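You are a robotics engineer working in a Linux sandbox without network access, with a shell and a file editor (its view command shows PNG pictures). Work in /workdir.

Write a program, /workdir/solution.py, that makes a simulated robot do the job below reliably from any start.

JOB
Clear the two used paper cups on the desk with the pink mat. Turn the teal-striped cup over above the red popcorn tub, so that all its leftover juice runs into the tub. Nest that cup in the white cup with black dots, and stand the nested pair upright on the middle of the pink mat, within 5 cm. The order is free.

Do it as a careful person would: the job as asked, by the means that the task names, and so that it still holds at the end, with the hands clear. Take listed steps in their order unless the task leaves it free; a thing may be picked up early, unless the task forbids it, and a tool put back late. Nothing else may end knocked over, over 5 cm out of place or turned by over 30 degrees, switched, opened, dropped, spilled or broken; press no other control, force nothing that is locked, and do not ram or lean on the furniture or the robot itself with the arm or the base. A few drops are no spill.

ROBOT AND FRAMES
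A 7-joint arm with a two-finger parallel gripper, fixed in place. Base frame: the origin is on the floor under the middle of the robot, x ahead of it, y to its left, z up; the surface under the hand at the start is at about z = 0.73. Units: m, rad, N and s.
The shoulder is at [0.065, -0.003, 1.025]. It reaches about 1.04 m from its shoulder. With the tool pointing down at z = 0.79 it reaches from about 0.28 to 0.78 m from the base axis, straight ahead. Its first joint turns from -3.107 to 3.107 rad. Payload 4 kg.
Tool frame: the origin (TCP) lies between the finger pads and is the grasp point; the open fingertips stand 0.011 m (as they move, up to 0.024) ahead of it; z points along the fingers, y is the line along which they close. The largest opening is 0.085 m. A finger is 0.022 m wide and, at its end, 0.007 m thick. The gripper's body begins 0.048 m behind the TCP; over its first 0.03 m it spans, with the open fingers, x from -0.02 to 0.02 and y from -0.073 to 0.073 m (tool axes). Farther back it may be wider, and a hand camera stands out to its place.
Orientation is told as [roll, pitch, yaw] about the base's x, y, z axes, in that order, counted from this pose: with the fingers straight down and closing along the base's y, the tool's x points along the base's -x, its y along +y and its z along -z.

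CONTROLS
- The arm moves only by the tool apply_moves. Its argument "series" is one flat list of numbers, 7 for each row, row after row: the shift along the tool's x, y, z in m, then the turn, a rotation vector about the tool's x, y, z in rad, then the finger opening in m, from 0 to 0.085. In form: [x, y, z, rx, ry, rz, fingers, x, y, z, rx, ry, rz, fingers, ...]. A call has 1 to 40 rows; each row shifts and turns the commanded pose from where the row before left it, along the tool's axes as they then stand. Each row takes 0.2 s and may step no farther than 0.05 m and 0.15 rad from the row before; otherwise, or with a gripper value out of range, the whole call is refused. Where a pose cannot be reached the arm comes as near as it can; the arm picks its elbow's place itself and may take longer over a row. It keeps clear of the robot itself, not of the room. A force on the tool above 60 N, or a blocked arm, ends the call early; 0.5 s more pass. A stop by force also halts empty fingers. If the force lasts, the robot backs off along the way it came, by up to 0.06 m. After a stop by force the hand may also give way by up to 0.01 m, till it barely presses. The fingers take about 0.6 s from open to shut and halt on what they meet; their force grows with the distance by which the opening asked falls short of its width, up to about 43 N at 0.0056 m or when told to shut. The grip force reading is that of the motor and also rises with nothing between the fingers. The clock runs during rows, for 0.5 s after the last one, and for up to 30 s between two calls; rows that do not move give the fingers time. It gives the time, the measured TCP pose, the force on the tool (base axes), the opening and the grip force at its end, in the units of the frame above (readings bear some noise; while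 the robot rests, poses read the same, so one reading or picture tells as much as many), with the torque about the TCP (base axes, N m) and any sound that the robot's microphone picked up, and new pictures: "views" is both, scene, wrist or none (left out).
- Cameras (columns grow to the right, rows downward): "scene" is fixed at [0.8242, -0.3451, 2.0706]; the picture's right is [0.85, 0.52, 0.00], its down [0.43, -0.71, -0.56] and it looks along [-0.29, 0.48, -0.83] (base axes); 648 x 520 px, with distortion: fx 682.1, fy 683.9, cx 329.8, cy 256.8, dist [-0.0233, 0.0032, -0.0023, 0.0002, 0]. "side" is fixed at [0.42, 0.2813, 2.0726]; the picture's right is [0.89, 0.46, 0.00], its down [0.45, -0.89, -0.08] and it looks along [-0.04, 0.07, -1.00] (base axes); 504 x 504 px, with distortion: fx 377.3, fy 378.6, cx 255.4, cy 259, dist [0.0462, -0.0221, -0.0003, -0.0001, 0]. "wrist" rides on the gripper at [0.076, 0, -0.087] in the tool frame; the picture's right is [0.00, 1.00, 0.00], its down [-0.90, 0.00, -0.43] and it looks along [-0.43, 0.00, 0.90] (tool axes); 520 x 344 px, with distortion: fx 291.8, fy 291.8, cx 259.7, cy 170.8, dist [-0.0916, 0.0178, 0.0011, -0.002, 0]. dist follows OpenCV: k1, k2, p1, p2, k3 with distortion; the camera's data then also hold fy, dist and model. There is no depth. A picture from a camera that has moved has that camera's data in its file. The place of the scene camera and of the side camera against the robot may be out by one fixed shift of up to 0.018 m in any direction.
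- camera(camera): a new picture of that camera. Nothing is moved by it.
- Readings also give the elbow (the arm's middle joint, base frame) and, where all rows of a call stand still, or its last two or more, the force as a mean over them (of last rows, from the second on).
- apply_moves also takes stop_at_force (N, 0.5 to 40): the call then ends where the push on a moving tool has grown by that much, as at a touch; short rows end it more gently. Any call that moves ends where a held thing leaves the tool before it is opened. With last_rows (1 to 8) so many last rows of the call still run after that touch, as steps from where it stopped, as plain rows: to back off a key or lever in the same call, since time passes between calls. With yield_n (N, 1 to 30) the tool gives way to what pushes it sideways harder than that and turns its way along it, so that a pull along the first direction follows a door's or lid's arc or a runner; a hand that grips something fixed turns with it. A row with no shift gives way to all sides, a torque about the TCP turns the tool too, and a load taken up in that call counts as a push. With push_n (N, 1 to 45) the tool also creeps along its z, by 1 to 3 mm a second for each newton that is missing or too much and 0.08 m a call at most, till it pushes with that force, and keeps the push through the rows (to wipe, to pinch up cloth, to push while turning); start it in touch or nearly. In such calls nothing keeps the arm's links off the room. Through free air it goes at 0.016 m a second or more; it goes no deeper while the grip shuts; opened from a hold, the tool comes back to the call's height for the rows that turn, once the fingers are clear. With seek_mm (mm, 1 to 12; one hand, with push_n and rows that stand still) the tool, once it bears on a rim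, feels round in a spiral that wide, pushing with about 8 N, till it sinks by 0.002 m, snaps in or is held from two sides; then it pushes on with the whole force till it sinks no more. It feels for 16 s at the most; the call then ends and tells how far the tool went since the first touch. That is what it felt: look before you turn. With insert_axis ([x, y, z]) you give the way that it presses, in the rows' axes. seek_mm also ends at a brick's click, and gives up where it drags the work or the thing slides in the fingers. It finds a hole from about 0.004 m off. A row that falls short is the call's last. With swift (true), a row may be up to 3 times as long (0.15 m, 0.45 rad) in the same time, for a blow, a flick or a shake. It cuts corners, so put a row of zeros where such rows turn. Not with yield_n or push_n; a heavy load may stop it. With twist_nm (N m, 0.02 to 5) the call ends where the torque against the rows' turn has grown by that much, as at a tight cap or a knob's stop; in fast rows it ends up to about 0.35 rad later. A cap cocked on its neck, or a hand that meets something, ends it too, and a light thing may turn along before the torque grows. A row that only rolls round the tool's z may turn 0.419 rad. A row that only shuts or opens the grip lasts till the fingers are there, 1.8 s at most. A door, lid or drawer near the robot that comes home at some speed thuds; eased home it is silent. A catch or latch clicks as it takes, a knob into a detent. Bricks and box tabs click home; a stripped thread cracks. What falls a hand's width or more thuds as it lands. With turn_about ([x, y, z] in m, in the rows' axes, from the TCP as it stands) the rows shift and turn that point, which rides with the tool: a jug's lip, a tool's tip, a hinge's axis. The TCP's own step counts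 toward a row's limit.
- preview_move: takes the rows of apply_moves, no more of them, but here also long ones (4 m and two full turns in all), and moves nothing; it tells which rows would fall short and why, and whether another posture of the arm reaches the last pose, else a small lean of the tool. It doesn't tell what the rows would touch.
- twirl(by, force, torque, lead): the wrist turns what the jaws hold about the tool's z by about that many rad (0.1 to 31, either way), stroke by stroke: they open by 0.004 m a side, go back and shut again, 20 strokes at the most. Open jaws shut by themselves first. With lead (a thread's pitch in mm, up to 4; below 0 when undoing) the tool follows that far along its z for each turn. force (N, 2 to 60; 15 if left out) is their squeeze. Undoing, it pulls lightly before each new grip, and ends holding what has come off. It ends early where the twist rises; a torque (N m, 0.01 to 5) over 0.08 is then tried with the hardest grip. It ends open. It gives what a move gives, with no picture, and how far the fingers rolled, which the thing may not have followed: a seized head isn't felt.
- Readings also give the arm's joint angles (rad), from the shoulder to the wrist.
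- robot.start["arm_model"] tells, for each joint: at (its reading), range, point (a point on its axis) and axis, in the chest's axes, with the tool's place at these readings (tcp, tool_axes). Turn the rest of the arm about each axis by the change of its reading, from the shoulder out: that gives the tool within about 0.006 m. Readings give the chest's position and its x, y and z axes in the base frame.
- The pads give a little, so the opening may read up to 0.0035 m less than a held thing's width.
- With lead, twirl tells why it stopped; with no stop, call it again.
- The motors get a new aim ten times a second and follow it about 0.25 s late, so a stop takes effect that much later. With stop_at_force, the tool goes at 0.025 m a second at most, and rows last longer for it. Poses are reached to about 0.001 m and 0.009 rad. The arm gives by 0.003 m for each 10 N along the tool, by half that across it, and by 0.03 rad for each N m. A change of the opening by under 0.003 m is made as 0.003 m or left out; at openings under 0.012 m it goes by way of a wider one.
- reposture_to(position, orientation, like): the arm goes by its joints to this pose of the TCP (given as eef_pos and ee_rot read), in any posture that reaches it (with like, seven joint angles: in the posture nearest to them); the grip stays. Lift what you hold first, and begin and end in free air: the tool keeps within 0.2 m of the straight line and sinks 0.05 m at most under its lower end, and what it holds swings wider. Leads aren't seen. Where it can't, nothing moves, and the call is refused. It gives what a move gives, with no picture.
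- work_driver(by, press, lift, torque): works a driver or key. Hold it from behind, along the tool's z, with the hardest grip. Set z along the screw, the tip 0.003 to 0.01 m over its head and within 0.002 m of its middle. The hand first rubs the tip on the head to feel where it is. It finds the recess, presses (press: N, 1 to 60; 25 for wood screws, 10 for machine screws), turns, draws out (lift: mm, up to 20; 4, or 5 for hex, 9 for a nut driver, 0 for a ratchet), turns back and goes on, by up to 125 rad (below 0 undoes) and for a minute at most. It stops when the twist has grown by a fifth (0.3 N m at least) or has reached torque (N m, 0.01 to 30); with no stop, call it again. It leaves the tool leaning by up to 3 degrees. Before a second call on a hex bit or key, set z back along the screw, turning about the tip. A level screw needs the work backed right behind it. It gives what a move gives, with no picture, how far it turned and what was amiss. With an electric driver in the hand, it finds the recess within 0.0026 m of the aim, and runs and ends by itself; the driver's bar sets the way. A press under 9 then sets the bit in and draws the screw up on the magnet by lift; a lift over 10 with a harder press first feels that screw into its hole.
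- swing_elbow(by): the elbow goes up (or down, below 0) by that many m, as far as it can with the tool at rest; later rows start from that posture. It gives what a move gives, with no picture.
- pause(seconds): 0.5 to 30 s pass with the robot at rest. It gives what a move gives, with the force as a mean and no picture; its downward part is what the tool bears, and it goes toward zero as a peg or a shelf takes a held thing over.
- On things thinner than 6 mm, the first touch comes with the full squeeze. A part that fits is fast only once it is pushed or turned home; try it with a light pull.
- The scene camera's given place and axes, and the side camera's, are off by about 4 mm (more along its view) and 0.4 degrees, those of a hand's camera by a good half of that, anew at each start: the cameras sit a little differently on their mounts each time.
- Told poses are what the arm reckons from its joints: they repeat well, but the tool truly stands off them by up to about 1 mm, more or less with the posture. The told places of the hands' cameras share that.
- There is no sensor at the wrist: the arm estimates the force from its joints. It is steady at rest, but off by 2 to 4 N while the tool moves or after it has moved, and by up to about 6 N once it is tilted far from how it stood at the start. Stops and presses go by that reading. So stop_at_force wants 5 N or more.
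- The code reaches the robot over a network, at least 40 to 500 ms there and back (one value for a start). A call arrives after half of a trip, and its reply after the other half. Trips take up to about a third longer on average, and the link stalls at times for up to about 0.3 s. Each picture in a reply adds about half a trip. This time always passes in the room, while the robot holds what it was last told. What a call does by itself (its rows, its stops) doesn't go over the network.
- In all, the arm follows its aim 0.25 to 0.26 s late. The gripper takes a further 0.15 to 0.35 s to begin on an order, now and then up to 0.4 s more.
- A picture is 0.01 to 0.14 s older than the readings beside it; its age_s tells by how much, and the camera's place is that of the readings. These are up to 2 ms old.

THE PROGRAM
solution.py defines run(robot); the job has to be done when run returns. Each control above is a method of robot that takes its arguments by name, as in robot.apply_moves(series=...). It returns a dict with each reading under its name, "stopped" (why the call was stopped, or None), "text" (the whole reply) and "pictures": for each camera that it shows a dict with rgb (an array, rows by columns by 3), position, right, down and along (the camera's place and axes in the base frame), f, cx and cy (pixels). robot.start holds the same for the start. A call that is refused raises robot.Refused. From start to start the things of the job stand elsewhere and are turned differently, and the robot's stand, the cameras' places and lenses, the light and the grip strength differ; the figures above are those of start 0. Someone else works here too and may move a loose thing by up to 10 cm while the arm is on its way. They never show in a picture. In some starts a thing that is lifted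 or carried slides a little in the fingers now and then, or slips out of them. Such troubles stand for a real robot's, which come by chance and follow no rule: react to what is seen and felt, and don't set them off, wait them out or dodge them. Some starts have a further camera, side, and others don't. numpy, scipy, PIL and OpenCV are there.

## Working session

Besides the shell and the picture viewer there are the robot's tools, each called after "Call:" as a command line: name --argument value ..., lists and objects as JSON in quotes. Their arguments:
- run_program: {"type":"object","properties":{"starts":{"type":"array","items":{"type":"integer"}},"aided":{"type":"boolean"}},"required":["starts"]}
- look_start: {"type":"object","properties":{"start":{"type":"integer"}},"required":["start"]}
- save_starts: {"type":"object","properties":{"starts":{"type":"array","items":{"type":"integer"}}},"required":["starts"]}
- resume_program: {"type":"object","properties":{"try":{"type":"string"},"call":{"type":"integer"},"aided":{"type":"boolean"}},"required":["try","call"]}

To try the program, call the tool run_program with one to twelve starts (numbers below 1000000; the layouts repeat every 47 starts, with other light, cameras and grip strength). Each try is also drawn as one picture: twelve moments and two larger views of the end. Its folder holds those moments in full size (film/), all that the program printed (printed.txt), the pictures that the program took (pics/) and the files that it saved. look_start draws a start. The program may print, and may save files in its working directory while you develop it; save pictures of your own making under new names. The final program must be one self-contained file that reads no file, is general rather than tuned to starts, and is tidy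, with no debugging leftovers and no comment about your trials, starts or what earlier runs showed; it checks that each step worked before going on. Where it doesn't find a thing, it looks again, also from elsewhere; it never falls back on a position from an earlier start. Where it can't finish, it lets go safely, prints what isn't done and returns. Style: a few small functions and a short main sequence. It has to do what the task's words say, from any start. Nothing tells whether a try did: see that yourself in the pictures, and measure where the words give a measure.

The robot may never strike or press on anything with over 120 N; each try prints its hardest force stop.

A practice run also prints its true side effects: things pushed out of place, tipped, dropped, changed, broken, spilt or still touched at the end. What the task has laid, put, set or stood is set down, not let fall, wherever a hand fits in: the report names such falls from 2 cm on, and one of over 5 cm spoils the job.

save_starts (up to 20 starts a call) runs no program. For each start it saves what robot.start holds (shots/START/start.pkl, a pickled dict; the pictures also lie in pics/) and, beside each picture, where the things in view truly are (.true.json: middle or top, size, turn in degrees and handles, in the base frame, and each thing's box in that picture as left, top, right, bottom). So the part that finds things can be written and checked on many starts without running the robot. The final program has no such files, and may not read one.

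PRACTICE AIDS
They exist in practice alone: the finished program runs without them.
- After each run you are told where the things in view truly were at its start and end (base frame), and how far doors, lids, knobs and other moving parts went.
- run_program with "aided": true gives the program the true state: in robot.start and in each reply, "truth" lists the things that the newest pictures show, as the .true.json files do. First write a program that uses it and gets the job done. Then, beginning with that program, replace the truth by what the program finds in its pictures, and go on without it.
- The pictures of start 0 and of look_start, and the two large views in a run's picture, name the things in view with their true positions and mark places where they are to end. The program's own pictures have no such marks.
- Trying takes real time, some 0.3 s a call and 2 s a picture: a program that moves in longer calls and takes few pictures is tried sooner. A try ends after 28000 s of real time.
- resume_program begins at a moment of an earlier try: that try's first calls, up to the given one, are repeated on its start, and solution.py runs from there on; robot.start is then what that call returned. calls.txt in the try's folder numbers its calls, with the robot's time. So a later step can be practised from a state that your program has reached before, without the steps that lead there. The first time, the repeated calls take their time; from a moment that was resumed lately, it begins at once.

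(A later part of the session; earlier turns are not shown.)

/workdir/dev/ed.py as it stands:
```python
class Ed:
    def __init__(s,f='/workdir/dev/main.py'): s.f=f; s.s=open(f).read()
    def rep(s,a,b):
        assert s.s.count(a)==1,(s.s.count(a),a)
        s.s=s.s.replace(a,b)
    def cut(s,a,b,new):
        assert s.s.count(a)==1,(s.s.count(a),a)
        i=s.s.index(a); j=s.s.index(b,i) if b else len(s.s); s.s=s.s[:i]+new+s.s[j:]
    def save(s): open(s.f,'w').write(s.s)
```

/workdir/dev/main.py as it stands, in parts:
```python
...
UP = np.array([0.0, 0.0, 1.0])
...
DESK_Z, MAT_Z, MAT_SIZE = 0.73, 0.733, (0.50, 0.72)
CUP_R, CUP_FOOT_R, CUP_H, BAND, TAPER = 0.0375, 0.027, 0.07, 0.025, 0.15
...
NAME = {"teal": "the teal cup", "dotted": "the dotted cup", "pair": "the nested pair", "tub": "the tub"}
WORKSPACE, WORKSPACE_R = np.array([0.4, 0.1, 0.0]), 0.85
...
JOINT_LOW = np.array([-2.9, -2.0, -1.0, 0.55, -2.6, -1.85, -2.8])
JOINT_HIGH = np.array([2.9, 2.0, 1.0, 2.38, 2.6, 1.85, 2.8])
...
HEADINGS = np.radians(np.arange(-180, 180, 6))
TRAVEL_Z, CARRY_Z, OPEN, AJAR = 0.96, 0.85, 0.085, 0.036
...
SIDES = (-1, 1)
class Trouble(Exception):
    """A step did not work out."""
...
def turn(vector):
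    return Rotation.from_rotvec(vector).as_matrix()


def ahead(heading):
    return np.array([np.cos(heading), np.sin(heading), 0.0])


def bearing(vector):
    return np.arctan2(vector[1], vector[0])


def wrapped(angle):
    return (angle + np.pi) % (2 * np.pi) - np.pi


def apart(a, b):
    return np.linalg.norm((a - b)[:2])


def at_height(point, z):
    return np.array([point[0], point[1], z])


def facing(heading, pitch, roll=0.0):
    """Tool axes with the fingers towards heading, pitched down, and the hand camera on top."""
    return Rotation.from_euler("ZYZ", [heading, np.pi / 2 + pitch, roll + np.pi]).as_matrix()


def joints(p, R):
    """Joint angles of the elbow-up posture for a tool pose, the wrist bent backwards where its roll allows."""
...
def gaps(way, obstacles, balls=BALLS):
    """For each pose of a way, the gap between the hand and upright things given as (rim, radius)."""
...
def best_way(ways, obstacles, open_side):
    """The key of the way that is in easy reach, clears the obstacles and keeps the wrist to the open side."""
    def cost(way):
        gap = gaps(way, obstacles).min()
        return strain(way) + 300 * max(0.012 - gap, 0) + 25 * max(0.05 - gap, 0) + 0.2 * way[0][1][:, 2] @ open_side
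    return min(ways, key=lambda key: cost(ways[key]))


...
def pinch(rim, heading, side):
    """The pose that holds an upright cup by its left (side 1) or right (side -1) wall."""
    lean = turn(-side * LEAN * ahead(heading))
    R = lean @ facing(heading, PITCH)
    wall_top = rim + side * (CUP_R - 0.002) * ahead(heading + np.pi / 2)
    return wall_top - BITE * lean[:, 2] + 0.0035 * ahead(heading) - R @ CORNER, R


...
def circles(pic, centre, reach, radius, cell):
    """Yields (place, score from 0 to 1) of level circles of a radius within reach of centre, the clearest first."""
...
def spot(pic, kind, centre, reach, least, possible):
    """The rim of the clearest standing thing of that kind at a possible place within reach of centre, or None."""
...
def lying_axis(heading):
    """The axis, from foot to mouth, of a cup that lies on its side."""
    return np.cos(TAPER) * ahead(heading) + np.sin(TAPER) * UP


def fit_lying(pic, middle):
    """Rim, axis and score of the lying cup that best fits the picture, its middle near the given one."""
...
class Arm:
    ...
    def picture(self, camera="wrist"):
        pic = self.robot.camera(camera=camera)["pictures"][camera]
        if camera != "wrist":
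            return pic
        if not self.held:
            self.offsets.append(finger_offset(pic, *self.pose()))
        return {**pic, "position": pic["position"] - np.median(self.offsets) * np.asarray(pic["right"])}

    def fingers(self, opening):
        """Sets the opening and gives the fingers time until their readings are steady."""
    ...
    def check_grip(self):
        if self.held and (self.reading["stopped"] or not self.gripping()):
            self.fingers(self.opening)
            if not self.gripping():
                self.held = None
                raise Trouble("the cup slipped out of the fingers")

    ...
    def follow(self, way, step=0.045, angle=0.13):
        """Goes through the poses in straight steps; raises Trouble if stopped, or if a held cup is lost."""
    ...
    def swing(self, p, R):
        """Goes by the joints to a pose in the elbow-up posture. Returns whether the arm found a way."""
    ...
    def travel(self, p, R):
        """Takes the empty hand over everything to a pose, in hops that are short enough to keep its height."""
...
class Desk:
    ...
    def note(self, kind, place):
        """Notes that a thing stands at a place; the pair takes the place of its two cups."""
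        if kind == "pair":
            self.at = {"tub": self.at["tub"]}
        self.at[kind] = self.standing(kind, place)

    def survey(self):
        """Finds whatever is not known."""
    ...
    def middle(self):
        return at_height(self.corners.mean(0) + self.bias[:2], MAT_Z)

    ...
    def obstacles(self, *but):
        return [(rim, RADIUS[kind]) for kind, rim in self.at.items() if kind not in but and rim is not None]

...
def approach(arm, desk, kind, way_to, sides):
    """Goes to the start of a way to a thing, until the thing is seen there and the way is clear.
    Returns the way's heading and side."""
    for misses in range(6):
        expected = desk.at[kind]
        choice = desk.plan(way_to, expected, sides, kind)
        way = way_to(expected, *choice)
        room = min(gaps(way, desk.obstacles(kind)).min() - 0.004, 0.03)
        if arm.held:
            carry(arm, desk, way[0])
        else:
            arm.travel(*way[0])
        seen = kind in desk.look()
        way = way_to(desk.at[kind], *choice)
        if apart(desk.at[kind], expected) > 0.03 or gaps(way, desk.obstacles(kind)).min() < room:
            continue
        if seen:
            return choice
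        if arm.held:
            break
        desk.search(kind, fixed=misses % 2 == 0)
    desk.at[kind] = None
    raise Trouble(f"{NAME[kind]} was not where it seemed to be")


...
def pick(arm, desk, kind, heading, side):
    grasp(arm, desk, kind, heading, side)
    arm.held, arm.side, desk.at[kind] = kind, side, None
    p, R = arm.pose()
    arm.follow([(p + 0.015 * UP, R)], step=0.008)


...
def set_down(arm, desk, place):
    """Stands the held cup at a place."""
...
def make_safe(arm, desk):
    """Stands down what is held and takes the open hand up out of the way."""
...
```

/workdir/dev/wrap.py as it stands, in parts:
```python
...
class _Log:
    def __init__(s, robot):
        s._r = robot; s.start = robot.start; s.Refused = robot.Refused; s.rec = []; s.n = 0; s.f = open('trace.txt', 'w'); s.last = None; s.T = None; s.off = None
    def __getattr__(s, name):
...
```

```bash
cd /workdir/dev; cp main.py main_v5.py; python3 - <<'E'
from ed import Ed
e=Ed()
e.rep('from functools import partial\n','from functools import partial\nfrom itertools import islice\n')
e.rep('near = spot(wrist, kind, rim, 0.13, 0.55,','near = spot(wrist, kind, rim, 0.13, 0.48,')
e.rep('apart(near, far) < 0.04:','apart(near, far) < 0.05:')
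e.cut('''    choice = approach(arm, desk, "dotted", pick_way, SIDES)
    if apart(desk.at["dotted"], desk.middle()) > 0.025:''','''def empty_teal''','''    for _ in range(3):
        choice = approach(arm, desk, "dotted", pick_way, SIDES)
        if apart(desk.at["dotted"], desk.middle()) < 0.022:
            return
        pick(arm, desk, "dotted", *choice)
        set_down(arm, desk, desk.middle())
    raise Trouble("the dotted cup does not stay on the middle of the mat")


''')
e.rep('''def set_down_way(''','''def lying_way(rim, axis, heading, side):
    """Poses to take a lying cup in the same pinch as a standing one: come over it, close in, enter, pinch, lift."""
    tip = turn(np.arccos(axis[2]) * ahead(bearing(axis) + np.pi / 2))
    p, R = pinch(np.zeros(3), heading, side)
    near, entry, seat = (rim + tip @ (p + out * UP - back * ahead(heading))
                         for out, back in ((0.04, 0.06), (0.022, 0.01), (0, 0)))
    return [(place, tip @ R) for place in (at_height(near, SWING_Z), near, entry, seat, at_height(seat, SWING_Z))]


def set_down_way(''')
e.rep('TRAVEL_Z, CARRY_Z, OPEN, AJAR = 0.96, 0.85, 0.085, 0.036','SWING_Z, TRAVEL_Z, CARRY_Z, OPEN, AJAR = 1.0, 0.96, 0.85, 0.085, 0.036')
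e.rep('''def pink_area(''','''def spot_lying(pic, centre, reach, possible):
    """Rim and axis of a cup that lies on its side at a possible place within reach of centre, or None."""
    middles = (middle for middle, _ in circles(pic, at_height(centre, LYING_Z), reach, 0.036, 0.003) if possible(middle))
    rim, axis, score = max((fit_lying(pic, middle) for middle in islice(middles, 8)), key=lambda fit: fit[2],
                           default=(None, None, 0))
    print('lying', rim, axis, score)
    return (rim, axis) if score > 0.66 else None


def pink_area(''')
e.rep('DESK_Z, MAT_Z, MAT_SIZE = 0.73, 0.733, (0.50, 0.72)','DESK_Z, MAT_Z, LYING_Z, MAT_SIZE = 0.73, 0.733, 0.764, (0.50, 0.72)')
e.rep('''                    return self.note(sought, rim)
        raise Trouble(f"{NAME[kind]} is nowhere to be seen standing")
''','''                    return self.note(sought, rim)
            self.fallen = spot_lying(pic, WORKSPACE, WORKSPACE_R, partial(self.vacant, kind))
            if self.fallen:
                raise Trouble("a cup has fallen over")
        raise Trouble(f"{NAME[kind]} is nowhere to be seen")
''')
e.rep('''self.bias, self.open_side, self.poured = np.zeros(3), np.zeros(3), False''','''self.bias, self.open_side, self.poured, self.fallen = np.zeros(3), np.zeros(3), False, None''')
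e.rep('''# ---------------------------------------------------------------- the job
''','''def stand_up(arm, desk):
    """Takes the cup that has fallen over by the wall of its mouth and stands it on the mat."""
    (rim, axis), desk.fallen, arm.opening = desk.fallen, None, AJAR
    arm.travel(at_height(rim - 0.1 * ahead(bearing(rim)), SWING_Z), facing(bearing(rim), 1.1))
    lying = spot_lying(arm.picture(), rim, 0.13, partial(desk.vacant, None))
    if not lying:
        raise Trouble("the fallen cup is not where it seemed to be")
    ways = {(heading, side): lying_way(*lying, heading, side) for heading in HEADINGS for side in SIDES}
    heading, side = best_way(ways, desk.obstacles() + [(at_height(rim, DESK_Z), 1.0)], np.zeros(3))
    over, near, *_ = ways[heading, side]
    print('way', np.degrees(heading), side, np.round(joints(*near), 2))
    if not arm.swing(*over):
        raise Trouble("the fallen cup is out of reach")
    arm.follow([near], step=0.03)
    rim, axis, score = fit_lying(arm.picture(), lying[0] - CUP_H / 2 * lying[1])
    print('near', rim, axis, score)
    if score < 0.45 or apart(rim, lying[0]) > 0.012:
        raise Trouble("the fallen cup has rolled on")
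    _, _, entry, seat, lifted = lying_way(rim, axis, heading, side)
    arm.follow([entry, seat], step=0.015)
    arm.fingers(0.0)
    arm.held, arm.side = "cup", side
    arm.check_grip()
    arm.follow([lifted], step=0.03)
    arm.swing(*pinch(at_height(0.62 * ahead(bearing(rim)), SWING_Z), bearing(rim), side))
    arm.check_grip()
    make_safe(arm, desk)


# ---------------------------------------------------------------- the job
''')
e.rep('''                make_safe(arm, desk)
                desk.survey()
''','''                make_safe(arm, desk)
                if desk.fallen:
                    stand_up(arm, desk)
                desk.survey()
''')
e.save()
E
cat > t24.py <<'E'
from main import *
for r in (.4,.5,.6,.7,.8,.88):
    o='r%.2f'%r
    for h in np.radians(range(0,360,30)):
        axis=lying_axis(h+.6); rim=at_height(r*ahead(.6),LYING_Z)+.035*axis
        ways={(hd,s):lying_way(rim,axis,hd,s) for hd in HEADINGS for s in SIDES}
        ob=[(at_height(rim,DESK_Z),1.)]
        k=best_way(ways,ob,np.zeros(3)); w=ways[k]
        q=np.array([joints(*x) for x in w]); ex=np.maximum(JOINT_LOW-q,q-JOINT_HIGH).max(0)
        print(o,'axis%4d'%np.degrees(h),'spin%5d side%+d'%(np.degrees(wrapped(k[0]-h-.6)),k[1]),'pitch%3d'%np.degrees(np.arcsin(-w[0][1][2,2])),'gap%3d'%(1000*gaps(w,ob).min()),'ex%5.2f j%d'%(ex.max(),ex.argmax()+1),np.round(q[3],1),'hop%.1f'%abs(np.diff(q[:,4])).max())
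E
python3 t24.py
```

```text
r0.40 axis   0 spin   13 side+1 pitch 57 gap 31 ex 0.01 j6 [ 0.7  0.9  0.   1.5 -0.2  1.3  0.2] hop0.0
r0.40 axis  29 spin    1 side+1 pitch 58 gap 33 ex-0.05 j6 [0.9 0.9 0.  1.6 0.1 1.2 0.2] hop0.0
r0.40 axis  59 spin    7 side+1 pitch 58 gap 32 ex-0.17 j6 [1.1 0.8 0.  1.7 0.3 1.1 0.5] hop0.0
r0.40 axis  90 spin   19 side+1 pitch 55 gap 30 ex-0.24 j6 [1.1 0.8 0.  1.9 0.4 1.  0.9] hop0.1
r0.40 axis 119 spin   49 side+1 pitch 39 gap 24 ex-0.06 j6 [1.3 0.9 0.  1.8 0.5 1.3 1.5] hop0.0
r0.40 axis 150 spin   67 side+1 pitch 25 gap 21 ex-0.15 j5 [ 1.5  1.   0.   1.9 -2.3 -1.2 -1.5] hop0.1
r0.40 axis 180 spin   79 side+1 pitch 16 gap 19 ex-0.03 j4 [ 1.7  1.2  0.   2.3 -1.9 -1.2 -1.8] hop0.2
r0.40 axis 210 spin  -70 side-1 pitch 23 gap 20 ex-0.22 j5 [-0.2  1.   0.   2.1  2.2 -1.2  1.6] hop0.1
r0.40 axis 239 spin    1 side+1 pitch 58 gap 33 ex-0.01 j7 [ 0.1  0.7  0.   2.2  1.9 -0.6  2.8] hop0.6
r0.40 axis 270 spin  -28 side-1 pitch 52 gap 28 ex-0.20 j6 [ 0.2  0.8  0.   1.8 -0.4  1.1 -1.2] hop0.1
r0.40 axis 300 spin    1 side+1 pitch 58 gap 33 ex-0.22 j6 [ 0.4  0.9  0.   1.7 -0.4  1.1 -0.4] hop0.1
r0.40 axis 330 spin   -4 side-1 pitch 58 gap 33 ex-0.09 j6 [ 0.4  0.9  0.   1.6 -0.2  1.2 -0.3] hop0.0
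r0.50 axis   0 spin   19 side+1 pitch 55 gap 30 ex 0.36 j6 [ 0.6  1.1  0.   1.  -0.2  1.6  0.3] hop0.0
r0.50 axis  29 spin  -34 side-1 pitch 48 gap 27 ex 0.10 j6 [ 1.   1.1  0.   1.2  0.5  1.5 -0.4] hop0.0
r0.50 axis  59 spin  -16 side-1 pitch 56 gap 30 ex-0.15 j6 [1.  1.  0.  1.4 0.5 1.2 0.2] hop0.0
r0.50 axis  90 spin   13 side+1 pitch 57 gap 31 ex-0.23 j6 [1.1 0.9 0.  1.6 0.5 1.1 1. ] hop0.1
r0.50 axis 119 spin  -10 side-1 pitch 58 gap 32 ex-0.09 j5 [ 1.1  0.7  0.   2.  -2.1 -0.6 -2.7] hop0.4
r0.50 axis 150 spin   49 side+1 pitch 39 gap 24 ex-0.22 j5 [ 1.3  0.9  0.   1.9 -2.2 -1.1 -1.5] hop0.1
r0.50 axis 180 spin   79 side+1 pitch 16 gap 19 ex-0.21 j4 [ 1.5  1.1  0.   2.1 -1.7 -1.3 -1.6] hop0.2
r0.50 axis 210 spin  -64 side-1 pitch 28 gap 21 ex-0.30 j6 [ 0.   1.   0.   1.9  2.1 -1.2  1.4] hop0.1
r0.50 axis 239 spin    1 side+1 pitch 58 gap 33 ex-0.07 j5 [ 0.2  0.8  0.   1.9  2.1 -0.7  2.4] hop0.4
r0.50 axis 270 spin  -22 side-1 pitch 54 gap 29 ex-0.17 j6 [ 0.3  0.9  0.   1.6 -0.5  1.2 -1.2] hop0.0
r0.50 axis 300 spin   -4 side-1 pitch 58 gap 33 ex-0.14 j6 [ 0.3  0.9  0.   1.5 -0.4  1.2 -0.6] hop0.0
r0.50 axis 330 spin   31 side+1 pitch 50 gap 27 ex-0.01 j6 [ 0.4  1.   0.   1.3 -0.5  1.4  0.3] hop0.0
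r0.60 axis   0 spin   19 side+1 pitch 55 gap 30 ex 0.56 j6 [ 0.6  1.5  0.   0.  -0.2  2.1  0.2] hop0.1
r0.60 axis  29 spin    1 side+1 pitch 58 gap 33 ex 0.55 j4 [0.8 1.4 0.  0.4 0.2 1.9 0.4] hop0.1
r0.60 axis  59 spin  -10 side+1 pitch 56 gap 18 ex-0.03 j6 [1.  1.1 0.  1.1 0.5 1.3 0.4] hop0.0
r0.60 axis  90 spin   -4 side-1 pitch 58 gap 33 ex-0.14 j6 [1.  1.1 0.  1.1 0.5 1.2 0.8] hop0.0
r0.60 axis 119 spin    1 side+1 pitch 58 gap 33 ex-0.07 j5 [ 1.   0.8  0.   1.9 -2.1 -0.7 -2.2] hop0.4
r0.60 axis 150 spin  -34 side-1 pitch 48 gap 27 ex-0.01 j4 [ 0.8  0.7  0.   2.2 -0.1 -0.5  2.2] hop0.3
r0.60 axis 180 spin   79 side+1 pitch 16 gap 19 ex-0.44 j6 [ 1.3  1.1  0.   1.9 -1.6 -1.3 -1.4] hop0.1
r0.60 axis 210 spin   25 side+1 pitch 53 gap 29 ex-0.09 j4 [ 0.6  0.7  0.   2.2  0.1 -0.4 -2.4] hop0.3
r0.60 axis 239 spin  -40 side-1 pitch 45 gap 26 ex-0.09 j5 [ 0.3  1.   0.   1.3  2.5 -1.3  1.4] hop0.0
r0.60 axis 270 spin  -16 side-1 pitch 56 gap 30 ex-0.11 j6 [ 0.3  1.   0.   1.3 -0.5  1.2 -1.2] hop0.0
r0.60 axis 300 spin    1 side-1 pitch 58 gap 30 ex-0.01 j6 [ 0.3  1.1  0.   1.1 -0.4  1.3 -0.6] hop0.0
r0.60 axis 330 spin   61 side+1 pitch 30 gap 22 ex 0.23 j6 [ 0.2  1.3  0.   0.8  2.3 -1.7 -2.6] hop0.1
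r0.70 axis   0 spin    1 side+1 pitch 58 gap 33 ex 0.55 j4 [ 0.7  1.5  0.   0.  -0.   2.1 -0. ] hop0.0
r0.70 axis  29 spin    7 side+1 pitch 58 gap 32 ex 0.55 j4 [0.8 1.5 0.  0.  0.2 2.1 0.5] hop0.0
r0.70 axis  59 spin  -76 side-1 pitch 19 gap 20 ex-0.13 j7 [ 1.1  1.4  0.   0.9 -1.9 -1.5  2.4] hop0.0
r0.70 axis  90 spin  -76 side-1 pitch 19 gap 20 ex-0.47 j7 [ 1.1  1.1  0.   1.6 -1.4 -1.1  1.9] hop0.2
r0.70 axis 119 spin  -64 side-1 pitch 28 gap 21 ex-0.14 j4 [ 0.9  1.   0.   2.  -0.5 -1.   1.8] hop0.4
r0.70 axis 150 spin  -34 side-1 pitch 48 gap 27 ex-0.33 j4 [ 0.7  0.8  0.   1.9 -0.1 -0.3  2.2] hop0.1
r0.70 axis 180 spin   79 side+1 pitch 16 gap 19 ex-0.49 j6 [ 1.2  1.2  0.   1.6 -1.6 -1.3 -1.1] hop0.1
r0.70 axis 210 spin   31 side+1 pitch 50 gap 27 ex-0.24 j7 [ 0.6  0.8  0.   1.9 -0.2 -0.3 -2.1] hop0.6
r0.70 axis 239 spin   67 side+1 pitch 25 gap 21 ex-0.06 j4 [ 0.5  1.   0.   2.1  0.3 -1.1 -1.7] hop0.2
r0.70 axis 270 spin   79 side+1 pitch 16 gap 19 ex-0.46 j4 [ 0.2  1.1  0.   1.8  1.2 -1.2 -1.7] hop0.2
r0.70 axis 300 spin   79 side+1 pitch 16 gap 19 ex-0.26 j6 [ 0.1  1.3  0.   1.1  1.8 -1.4 -2.3] hop0.1
r0.70 axis 330 spin    1 side+1 pitch 58 gap 33 ex 0.55 j4 [ 0.6  1.5  0.   0.  -0.2  2.1 -0.5] hop0.1
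r0.80 axis   0 spin    1 side+1 pitch 58 gap 33 ex 0.55 j4 [ 0.7  1.6  0.   0.  -0.   2.1  0. ] hop0.0
r0.80 axis  29 spin    1 side+1 pitch 58 gap 33 ex 0.55 j4 [0.8 1.6 0.  0.  0.2 2.1 0.5] hop0.0
r0.80 axis  59 spin    1 side+1 pitch 58 gap 33 ex 0.55 j4 [0.9 1.5 0.  0.  0.4 1.9 1. ] hop0.1
r0.80 axis  90 spin  -76 side-1 pitch 19 gap 20 ex-0.24 j7 [ 1.   1.2  0.   1.3 -1.4 -1.   2.2] hop0.2
r0.80 axis 119 spin  -76 side-1 pitch 19 gap 20 ex-0.36 j4 [ 0.8  1.1  0.   1.8 -0.5 -1.   1.7] hop0.2
r0.80 axis 150 spin  -34 side-1 pitch 48 gap 27 ex-0.52 j7 [ 0.7  0.9  0.   1.5  0.  -0.1  2.2] hop0.4
r0.80 axis 180 spin   79 side+1 pitch 16 gap 19 ex-0.53 j6 [ 1.1  1.3  0.   1.2 -1.6 -1.2 -0.8] hop0.1
r0.80 axis 210 spin   79 side+1 pitch 16 gap 19 ex-0.41 j4 [ 0.9  1.1  0.   1.8 -0.7 -1.1 -1.3] hop0.2
r0.80 axis 239 spin   79 side+1 pitch 16 gap 19 ex-0.28 j4 [ 0.5  1.1  0.   1.8  0.3 -1.1 -1.6] hop0.1
r0.80 axis 270 spin   79 side+1 pitch 16 gap 19 ex-0.42 j7 [ 0.3  1.2  0.   1.4  1.2 -1.1 -2. ] hop0.2
r0.80 axis 300 spin    1 side+1 pitch 58 gap 33 ex 0.55 j4 [ 0.5  1.6  0.   0.  -0.4  1.9 -0.9] hop0.1
r0.80 axis 330 spin    1 side+1 pitch 58 gap 33 ex 0.55 j4 [ 0.6  1.6  0.   0.  -0.2  2.1 -0.5] hop0.0
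r0.88 axis   0 spin    1 side+1 pitch 58 gap 33 ex 0.55 j4 [ 0.7  1.6  0.   0.  -0.   2.1  0. ] hop0.0
r0.88 axis  29 spin    1 side+1 pitch 58 gap 33 ex 0.55 j4 [0.8 1.6 0.  0.  0.2 2.1 0.5] hop0.0
r0.88 axis  59 spin    1 side+1 pitch 58 gap 33 ex 0.55 j4 [0.9 1.6 0.  0.  0.4 1.9 1. ] hop0.1
r0.88 axis  90 spin  -82 side-1 pitch 14 gap 17 ex-0.18 j7 [ 1.   1.4  0.   0.9 -1.4 -1.   2.3] hop0.1
r0.88 axis 119 spin  -82 side-1 pitch 14 gap 17 ex-0.57 j4 [ 0.8  1.2  0.   1.5 -0.5 -0.9  1.7] hop0.2
r0.88 axis 150 spin  -34 side-1 pitch 48 gap 27 ex-0.46 j4 [ 0.7  1.1  0.   1.2 -0.1  0.2  2.2] hop0.1
r0.88 axis 180 spin   79 side+1 pitch 16 gap 19 ex-0.26 j4 [ 1.   1.4  0.   0.8 -1.6 -1.2 -0.5] hop0.1
r0.88 axis 210 spin   25 side+1 pitch 53 gap 29 ex-0.32 j4 [ 0.6  1.1  0.   1.1 -0.1  0.3 -2.2] hop0.1
r0.88 axis 239 spin   79 side+1 pitch 16 gap 19 ex-0.55 j4 [ 0.5  1.2  0.   1.5  0.3 -0.9 -1.6] hop0.1
r0.88 axis 270 spin   79 side+1 pitch 16 gap 19 ex-0.18 j7 [ 0.3  1.3  0.   1.   1.3 -1.  -2.3] hop0.2
r0.88 axis 300 spin    1 side+1 pitch 58 gap 33 ex 0.55 j4 [ 0.5  1.6  0.   0.  -0.4  1.9 -0.9] hop0.0
r0.88 axis 330 spin    1 side+1 pitch 58 gap 33 ex 0.55 j4 [ 0.6  1.6  0.   0.  -0.3  2.1 -0.5] hop0.0
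```

```bash
cd /workdir/dev; python3 - <<'E'
from ed import Ed
e=Ed()
e.rep('''[(at_height(rim, DESK_Z), 1.0)], np.zeros(3))''','''[(at_height(rim, DESK_Z), 1.0)], 8 * UP)''')
e.rep('''    desk.at[kind] = None
    raise Trouble(f"{NAME[kind]} was not where''','''    desk.at[kind] = None
    raise Trouble(f"{NAME[kind]} was not where''')
e.rep('''    arm.held, arm.side = "cup", side
''','''    arm.held, arm.side = kind, side
''')
e.rep('''    (rim, axis), desk.fallen, arm.opening = desk.fallen, None, AJAR
''','''    (kind, rim), desk.fallen, arm.opening = desk.fallen, None, AJAR
''')
e.rep('partial(desk.vacant, None))','partial(desk.vacant, kind))')
e.rep('''    arm.check_grip()
    make_safe(arm, desk)
''','''    arm.check_grip()
    make_safe(arm, desk)
    desk.at[kind] = None
''')
e.rep('''            self.fallen = spot_lying(pic, WORKSPACE, WORKSPACE_R, partial(self.vacant, kind))
            if self.fallen:
                raise Trouble("a cup has fallen over")
''','''            lying = kind != "tub" and spot_lying(pic, WORKSPACE, WORKSPACE_R, partial(self.vacant, kind))
            if lying:
                self.fallen = kind, lying[0]
                raise Trouble(f"{NAME[kind]} has fallen over")
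''')
e.save()
e=Ed('/workdir/dev/wrap.py')
e.rep("s.start = robot.start;","s.start = {**robot.start, 'pictures': {'scene': None, **robot.start.get('pictures', {})}};")
e.save()
E
cd ..; cat dev/main.py dev/wrap.py > solution.py; python3 -c "import solution"; sed -n 15,32p runs/020_start3/trace.txt | cut -c1-260; head -32 runs/020_start3/calls.txt | tail -14; for a in 014_start5:69 014_start9:62 014_start10:19 014_start13:72; do r=${a%:*}; n=${a#*:}; echo $r; sed -n "$((n-2)),$((n+3))p" runs/$r/trace.txt | cut -c1-250; done
```

```text
15 centre_dotted/centre/pick/fingers 1 t24.4 [0.634, -0.27, 0.809] w5.6 f20.8 Fz-1 |q[-0.7, 0.9, -0.0, 1.9, 0.9, -0.6, -0.2] el[0.3, -0.21, 1.3]
16 centre_dotted/centre/pick/follow 2 t25.3 [0.633, -0.269, 0.823] w5.6 f20.5 Fz-2 H[-1, -2, 2]/4 |q[-0.7, 0.8, -0.0, 1.9, 1.0, -0.6, -0.2] el[0.29, -0.2, 1.31]
17 centre_dotted/centre/pick/follow/call wrist H[-1, -2, 2]/4
18 centre_dotted/centre/set_down/travel/rise/follow 6 t27.3 [0.633, -0.27, 0.961] w5.6 f20.4 Fz-1 H[0, -1, 1]/4 |q[-0.8, 0.5, -0.2, 1.9, 1.6, -0.4, -0.9] el[0.21, -0.16, 1.39]
19 centre_dotted/centre/set_down/travel/swing 0 t28.9 [0.65, -0.111, 0.958] w0.0 f16.5 Fz-2 H[12, 5, -152]/82 STOP the held thing left the tool; the commanded pose is now the  ##heard: thud |q[-0.6, 0.5, -0.1, 1.9, 1.7, -0.5, -0.8] el[0.23, -0.11, 1.39]
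20 centre_dotted/centre/set_down/travel/swing/call wrist H[12, 5, -152]/82
21 centre_dotted/centre/set_down/travel/swing/check_grip/fingers 4 t30.4 [0.649, -0.115, 0.958] w0.0 f17.2 Fz-2 H[15, 9, -152]/82 |q[-0.6, 0.5, -0.1, 1.9, 1.7, -0.5, -0.8] el[0.23, -0.12, 1.39]
22 centre_dotted/centre/set_down/travel/swing/check_grip/fingers/call wrist H[15, 9, -152]/82
23 centre_dotted/centre/set_down/travel/swing/check_grip/fingers 1 t31.3 [0.649, -0.115, 0.958] w0.0 f16.6 Fz-2 H[15, 9, -152]/82 |q[-0.6, 0.5, -0.1, 1.9, 1.7, -0.5, -0.8] el[0.23, -0.12, 1.39]
24 make_safe/let_go/fingers 4 t33.3 [0.649, -0.115, 0.958] w36.0 f0.0 Fz-2 T:t[0.473, -0.132, 0.765]/0 p[0.382, -0.438, 0.785]/0 t[0.682, -0.133, 0.763]/82 |q[-0.6, 0.5, -0.1, 1.9, 1.7, -0.5, -0.8] el[0.23, -0.12, 1.39]
25 make_safe/let_go/fingers 1 t34.0 [0.649, -0.115, 0.958] w36.0 f0.1 Fz-2 |q[-0.6, 0.5, -0.1, 1.9, 1.7, -0.5, -0.8] el[0.23, -0.12, 1.39]
26 make_safe/let_go/follow 3 t35.2 [0.65, -0.116, 0.999] w36.0 f0.2 Fz-2 |q[-0.5, 0.4, -0.1, 1.9, 1.8, -0.6, -1.1] el[0.21, -0.1, 1.41]
27 survey/search/views/picture scene
28 centre_dotted/centre/approach/travel/swing 0 t39.0 [0.754, 0.209, 0.97] w36.0 f0.1 Fz-2 |q[0.2, 0.6, -0.0, 1.6, 1.7, -0.2, -1.4] el[0.3, 0.05, 1.37]
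29 centre_dotted/centre/approach/travel/swing 0 t48.8 [0.753, 0.222, 0.97] w36.0 f0.1 Fz-0 |q[0.2, 0.6, 0.0, 1.6, -1.4, 0.2, 1.7] el[0.3, 0.05, 1.36]
30 centre_dotted/centre/approach/travel/swing 0 t53.2 [0.729, 0.36, 0.96] w36.0 f0.1 Fz2 |q[0.5, 0.7, 0.0, 1.5, -0.4, 0.0, 0.6] el[0.3, 0.13, 1.35]
31 centre_dotted/centre/approach/travel/follow 1 t54.0 [0.73, 0.36, 0.96] w36.0 f0.0 Fz0 |q[0.5, 0.7, -0.0, 1.5, -0.4, 0.0, 0.6] el[0.3, 0.12, 1.35]
32 centre_dotted/centre/approach/look/picture wrist
19 28.9 s reposture_to
20 29.0 s camera
21 30.4 s apply_moves
22 30.5 s camera
23 31.3 s apply_moves
24 33.3 s apply_moves
25 34.0 s apply_moves
26 35.2 s apply_moves
27 35.3 s camera
28 39.0 s reposture_to
29 48.8 s reposture_to
30 53.2 s reposture_to
31 54.0 s apply_moves
32 54.1 s camera
014_start5
67 empty_and_nest/pour/picture wrist H[0, -1, -19]/1
68 empty_and_nest/nest/sight_dotted/travel/rise/follow 2 t134.6 [0.631, 0.066, 0.946] w68.0 f5.4 Fz-2 H[0, -1, -20]/1 |q[-0.4, 0.7, -0.0, 1.8, 1.8, -1.1, -0.8] el[0.31, -0.1, 1.35]
69 empty_and_nest/nest/sight_dotted/travel/swing 0 t137.2 [0.44, 0.378, 0.945] w65.7 f0.1 Fz1 H[-48, 17, -183]/82 STOP the held thing left the tool; the commanded pose is now the  ##heard: thud |q[0.3, 0.6, -0.0, 2.0, 1.7, -1.0, -0.6] el[0.3, 0.05, 1
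70 empty_and_nest/nest/sight_dotted/travel/swing/call wrist H[-41, 25, -182]/82
71 empty_and_nest/nest/sight_dotted/travel/swing/check_grip/squeeze/fingers 2 t138.7 [0.442, 0.375, 0.945] w65.7 f0.0 Fz1 H[-36, 31, -183]/82 |q[0.2, 0.6, -0.0, 2.0, 1.7, -1.0, -0.6] el[0.3, 0.05, 1.37]
72 empty_and_nest/nest/sight_dotted/travel/swing/check_grip/squeeze/fingers/call wrist H[-36, 31, -183]/82
014_start9
60 empty_and_nest/nest/sight_dotted/travel/rise/follow 2 t109.0 [0.524, 0.113, 0.946] w68.3 f4.2 Fz-2 H[3, 4, -19]/9 |q[-0.3, 0.5, -0.0, 2.3, 1.3, -0.9, -0.4] el[0.24, -0.07, 1.4]
61 empty_and_nest/nest/sight_dotted/travel/swing 0 t111.5 [0.336, 0.392, 0.945] w68.3 f4.2 Fz-3 H[3, 4, -19]/9 |q[0.4, 0.5, -0.0, 2.2, 1.6, -1.0, -0.5] el[0.26, 0.07, 1.39]
62 empty_and_nest/nest/sight_dotted/travel/swing 0 t112.8 [0.283, 0.424, 0.945] w66.3 f0.1 Fz-2 H[-51, -19, -180]/82 STOP the held thing left the tool; the commanded pose is now the  ##heard: thud |q[0.5, 0.5, -0.0, 2.2, 1.7, -1.0, -0.5] el[0.26, 0.1
63 empty_and_nest/nest/sight_dotted/travel/swing/call wrist H[-51, -24, -180]/82
64 empty_and_nest/nest/sight_dotted/travel/swing/check_grip/squeeze/fingers 2 t114.0 [0.284, 0.423, 0.945] w66.3 f0.0 Fz-2 H[-50, -18, -180]/82 |q[0.5, 0.5, -0.0, 2.2, 1.7, -1.0, -0.5] el[0.26, 0.09, 1.38]
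65 empty_and_nest/nest/sight_dotted/travel/swing/check_grip/squeeze/fingers 2 t115.0 [0.284, 0.423, 0.945] w63.2 f0.0 Fz-2 H[-50, -21, -180]/83 |q[0.5, 0.5, -0.0, 2.2, 1.7, -1.0, -0.5] el[0.26, 0.09, 1.38]
014_start10
17 centre_dotted/centre/pick/follow/call wrist H[1, 0, -20]/0
18 centre_dotted/centre/set_down/travel/rise/follow 6 t26.6 [0.628, 0.461, 0.945] w68.0 f5.3 Fz1 H[2, -2, -18]/4 |q[0.6, 0.7, -0.1, 1.8, 0.1, -0.4, -0.1] el[0.28, 0.15, 1.35]
19 centre_dotted/centre/set_down/travel/swing 0 t29.0 [0.396, 0.618, 0.949] w65.9 f0.1 Fz0 H[45, 70, -184]/82 STOP the held thing left the tool; the commanded pose is now the  ##heard: thud |q[0.9, 0.7, -0.0, 1.9, 0.6, -0.5, -0.4] el[0.22, 0.2, 1.35]
20 centre_dotted/centre/set_down/travel/swing/call wrist H[79, 101, -184]/82
21 centre_dotted/centre/set_down/travel/swing/check_grip/squeeze/fingers 2 t30.7 [0.402, 0.615, 0.949] w65.9 f0.0 Fz-0 H[165, 150, -183]/82 |q[0.9, 0.7, -0.0, 1.9, 0.6, -0.5, -0.4] el[0.22, 0.2, 1.36]
22 centre_dotted/centre/set_down/travel/swing/check_grip/squeeze/fingers/call wrist H[176, 152, -184]/82
014_start13
70 empty_and_nest/nest/sight_dotted/travel/swing 0 t127.4 [0.53, 0.291, 0.945] w69.1 f5.9 Fz1 H[-1, -1, -20]/0 |q[0.8, 0.5, 0.0, 2.3, -0.8, -0.8, 0.3] el[0.2, 0.14, 1.4]
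71 empty_and_nest/nest/sight_dotted/travel/swing 0 t130.2 [0.477, 0.423, 0.945] w69.1 f6.1 Fz1 H[0, 0, -20]/0 |q[0.8, 0.5, -0.0, 2.2, -0.1, -0.7, 0.1] el[0.21, 0.14, 1.39]
72 empty_and_nest/nest/sight_dotted/travel/swing 0 t132.0 [0.447, 0.46, 0.948] w65.9 f0.0 Fz-0 H[-42, -37, -186]/82 STOP the held thing left the tool; the commanded pose is now the  ##heard: thud |q[0.8, 0.5, -0.0, 2.2, 0.2, -0.7, -0.1] el[0.21, 0.15
73 empty_and_nest/nest/sight_dotted/travel/swing/call wrist H[-42, -37, -186]/82
74 empty_and_nest/nest/sight_dotted/travel/swing/check_grip/squeeze/fingers 2 t133.2 [0.448, 0.46, 0.949] w65.9 f0.0 Fz-0 H[-42, -37, -186]/82 |q[0.8, 0.5, -0.0, 2.2, 0.2, -0.7, -0.1] el[0.21, 0.15, 1.39]
75 empty_and_nest/nest/sight_dotted/travel/swing/check_grip/squeeze/fingers 2 t134.7 [0.448, 0.46, 0.949] w62.9 f0.1 Fz-0 H[-42, -37, -186]/82 |q[0.8, 0.5, -0.0, 2.2, 0.2, -0.7, -0.1] el[0.21, 0.15, 1.39]
```

Call:
resume_program --try "runs/020_start3" --call 26 --aided true

```text
start 3: the program ran to its end; ended at 347 s after 165 calls; force stops 0; side effects: none; picture: runs/025_start3/film.png
truly, at the start (base frame, m): treat cup middle [0.473, -0.132, 0.765], turned 79.0 degrees; popcorn tub middle [0.382, -0.438, 0.785], turned 13.0 degrees; treat cup middle [0.65, -0.306, 0.765], turned -167.0 degrees; pink desk mat middle [0.495, 0.279, 0.731], turned -179.0 degrees
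truly, at the end (base frame, m): treat cup middle [0.484, 0.286, 0.794], turned -111.0 degrees; popcorn tub middle [0.382, -0.438, 0.785], turned 13.0 degrees; treat cup middle [0.484, 0.286, 0.768], turned -8.0 degrees; pink desk mat middle [0.495, 0.279, 0.731], turned -179.0 degrees; plate pack middle [0.9, 0.15, 0.74], turned 0.0 degrees
near [3. 0.] 0.38
centre_dotted: the dotted cup has moved
near [0. 3.] 0.39
centre_dotted: the dotted cup has moved
lying [ 0.68038877 -0.09567243  0.76923033] [0.12539353 0.9807878  0.14943813] 0.8081572678425604
centre_dotted: the dotted cup has fallen over
lying [ 0.68277755 -0.09734485  0.76923033] [0.12539353 0.9807878  0.14943813] 0.90249249959429
way 59.99999999999999 -1 [ 0.18  0.91  0.    1.27 -2.4  -1.02 -2.55]
near [ 0.68565195 -0.09721963  0.76923033] [0.0932336  0.98436565 0.14943813] 0.660864484527762
centre_dotted: the cup slipped out of the fingers
near [0. 0.] 0.82
centre_dotted: the cup slipped out of the fingers
near [0. 3.] 0.68
near [0. 3.] 0.74
empty_teal: the cup slipped out of the fingers
near [0. 0.] 0.88
bite 7.2
posture [ 0.1 -0.   0.1  0.  -0.1  0.1  0. ]
tub 32 0 164
bite 6.4
Done.
```

Call:
resume_program --try "runs/014_start10" --call 21 --aided true

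```text
start 10: the program ran to its end; ended at 326 s after 141 calls; force stops 0; side effects: none; picture: runs/026_start10/film.png
truly, at the start (base frame, m): treat cup middle [0.45, 0.259, 0.765], turned 5.0 degrees; popcorn tub middle [0.714, 0.194, 0.785], turned -101.0 degrees; treat cup middle [0.627, 0.462, 0.765], turned 38.0 degrees; pink desk mat middle [0.216, 0.654, 0.731], turned 47.0 degrees
truly, at the end (base frame, m): treat cup middle [0.214, 0.656, 0.795], turned -106.0 degrees; popcorn tub middle [0.714, 0.194, 0.785], turned -101.0 degrees; treat cup middle [0.214, 0.656, 0.768], turned 91.0 degrees; pink desk mat middle [0.216, 0.654, 0.731], turned 47.0 degrees
lying [0.82722311 0.81063307 0.76923033] [ 0.77780315 -0.61048383  0.14943813] 0.5385428730811351
lying [0.32111801 0.34086706 0.76923033] [0.20337184 0.96763017 0.14943813] 0.5139202653526198
lying [ 1.04864679 -0.16970639  0.76923033] [0.70419391 0.69410314 0.14943813] 0.5812486439780824
lying [0.39365559 0.22474021 0.76923033] [ 0.67587391 -0.72170818  0.14943813] 0.5290909171816935
lying [0.27757145 0.84050977 0.76923033] [-0.98367288  0.10027917  0.14943813] 0.832765384478525
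get_ready: the dotted cup has fallen over
lying [0.2751429  0.84001954 0.76923033] [-0.98367288  0.10027917  0.14943813] 0.8423225219928528
way 96.00000000000001 -1 [ 1.63  1.21  0.    1.3  -1.14 -0.9   2.11]
near [0.28366077 0.83310303 0.76923033] [-0.85459093 -0.49733548  0.14943813] 0.7957772622309097
get_ready: the arm did not get there (stopped in row 9: the arm was blocked (hand on something outside); the commanded pose is now the measured one)
lying [0.27557145 0.85350977 0.76923033] [-0.98367288  0.10027917  0.14943813] 0.779460852402725
get_ready: the dotted cup has fallen over
lying [0.27903008 0.84063996 0.76923033] [-0.98689614  0.06086254  0.14943813] 0.842396869099706
way 96.00000000000001 -1 [ 1.61  1.21  0.    1.36 -1.02 -0.93  1.99]
near [0.28231079 0.84339351 0.76923033] [-0.97887595  0.13953538  0.14943813] 0.840971596843537
get_ready: the cup slipped out of the fingers
near [-3.  3.] 0.72
near [0. 0.] 0.8
bite 6.8
posture [ 0.  -0.   0.1  0.  -0.1 -0.1  0. ]
tub 45 0 191
bite 5.1
nest_teal: the cup met something on its way down
near [0. 3.] 0.65
bite 6.8
Done.
```

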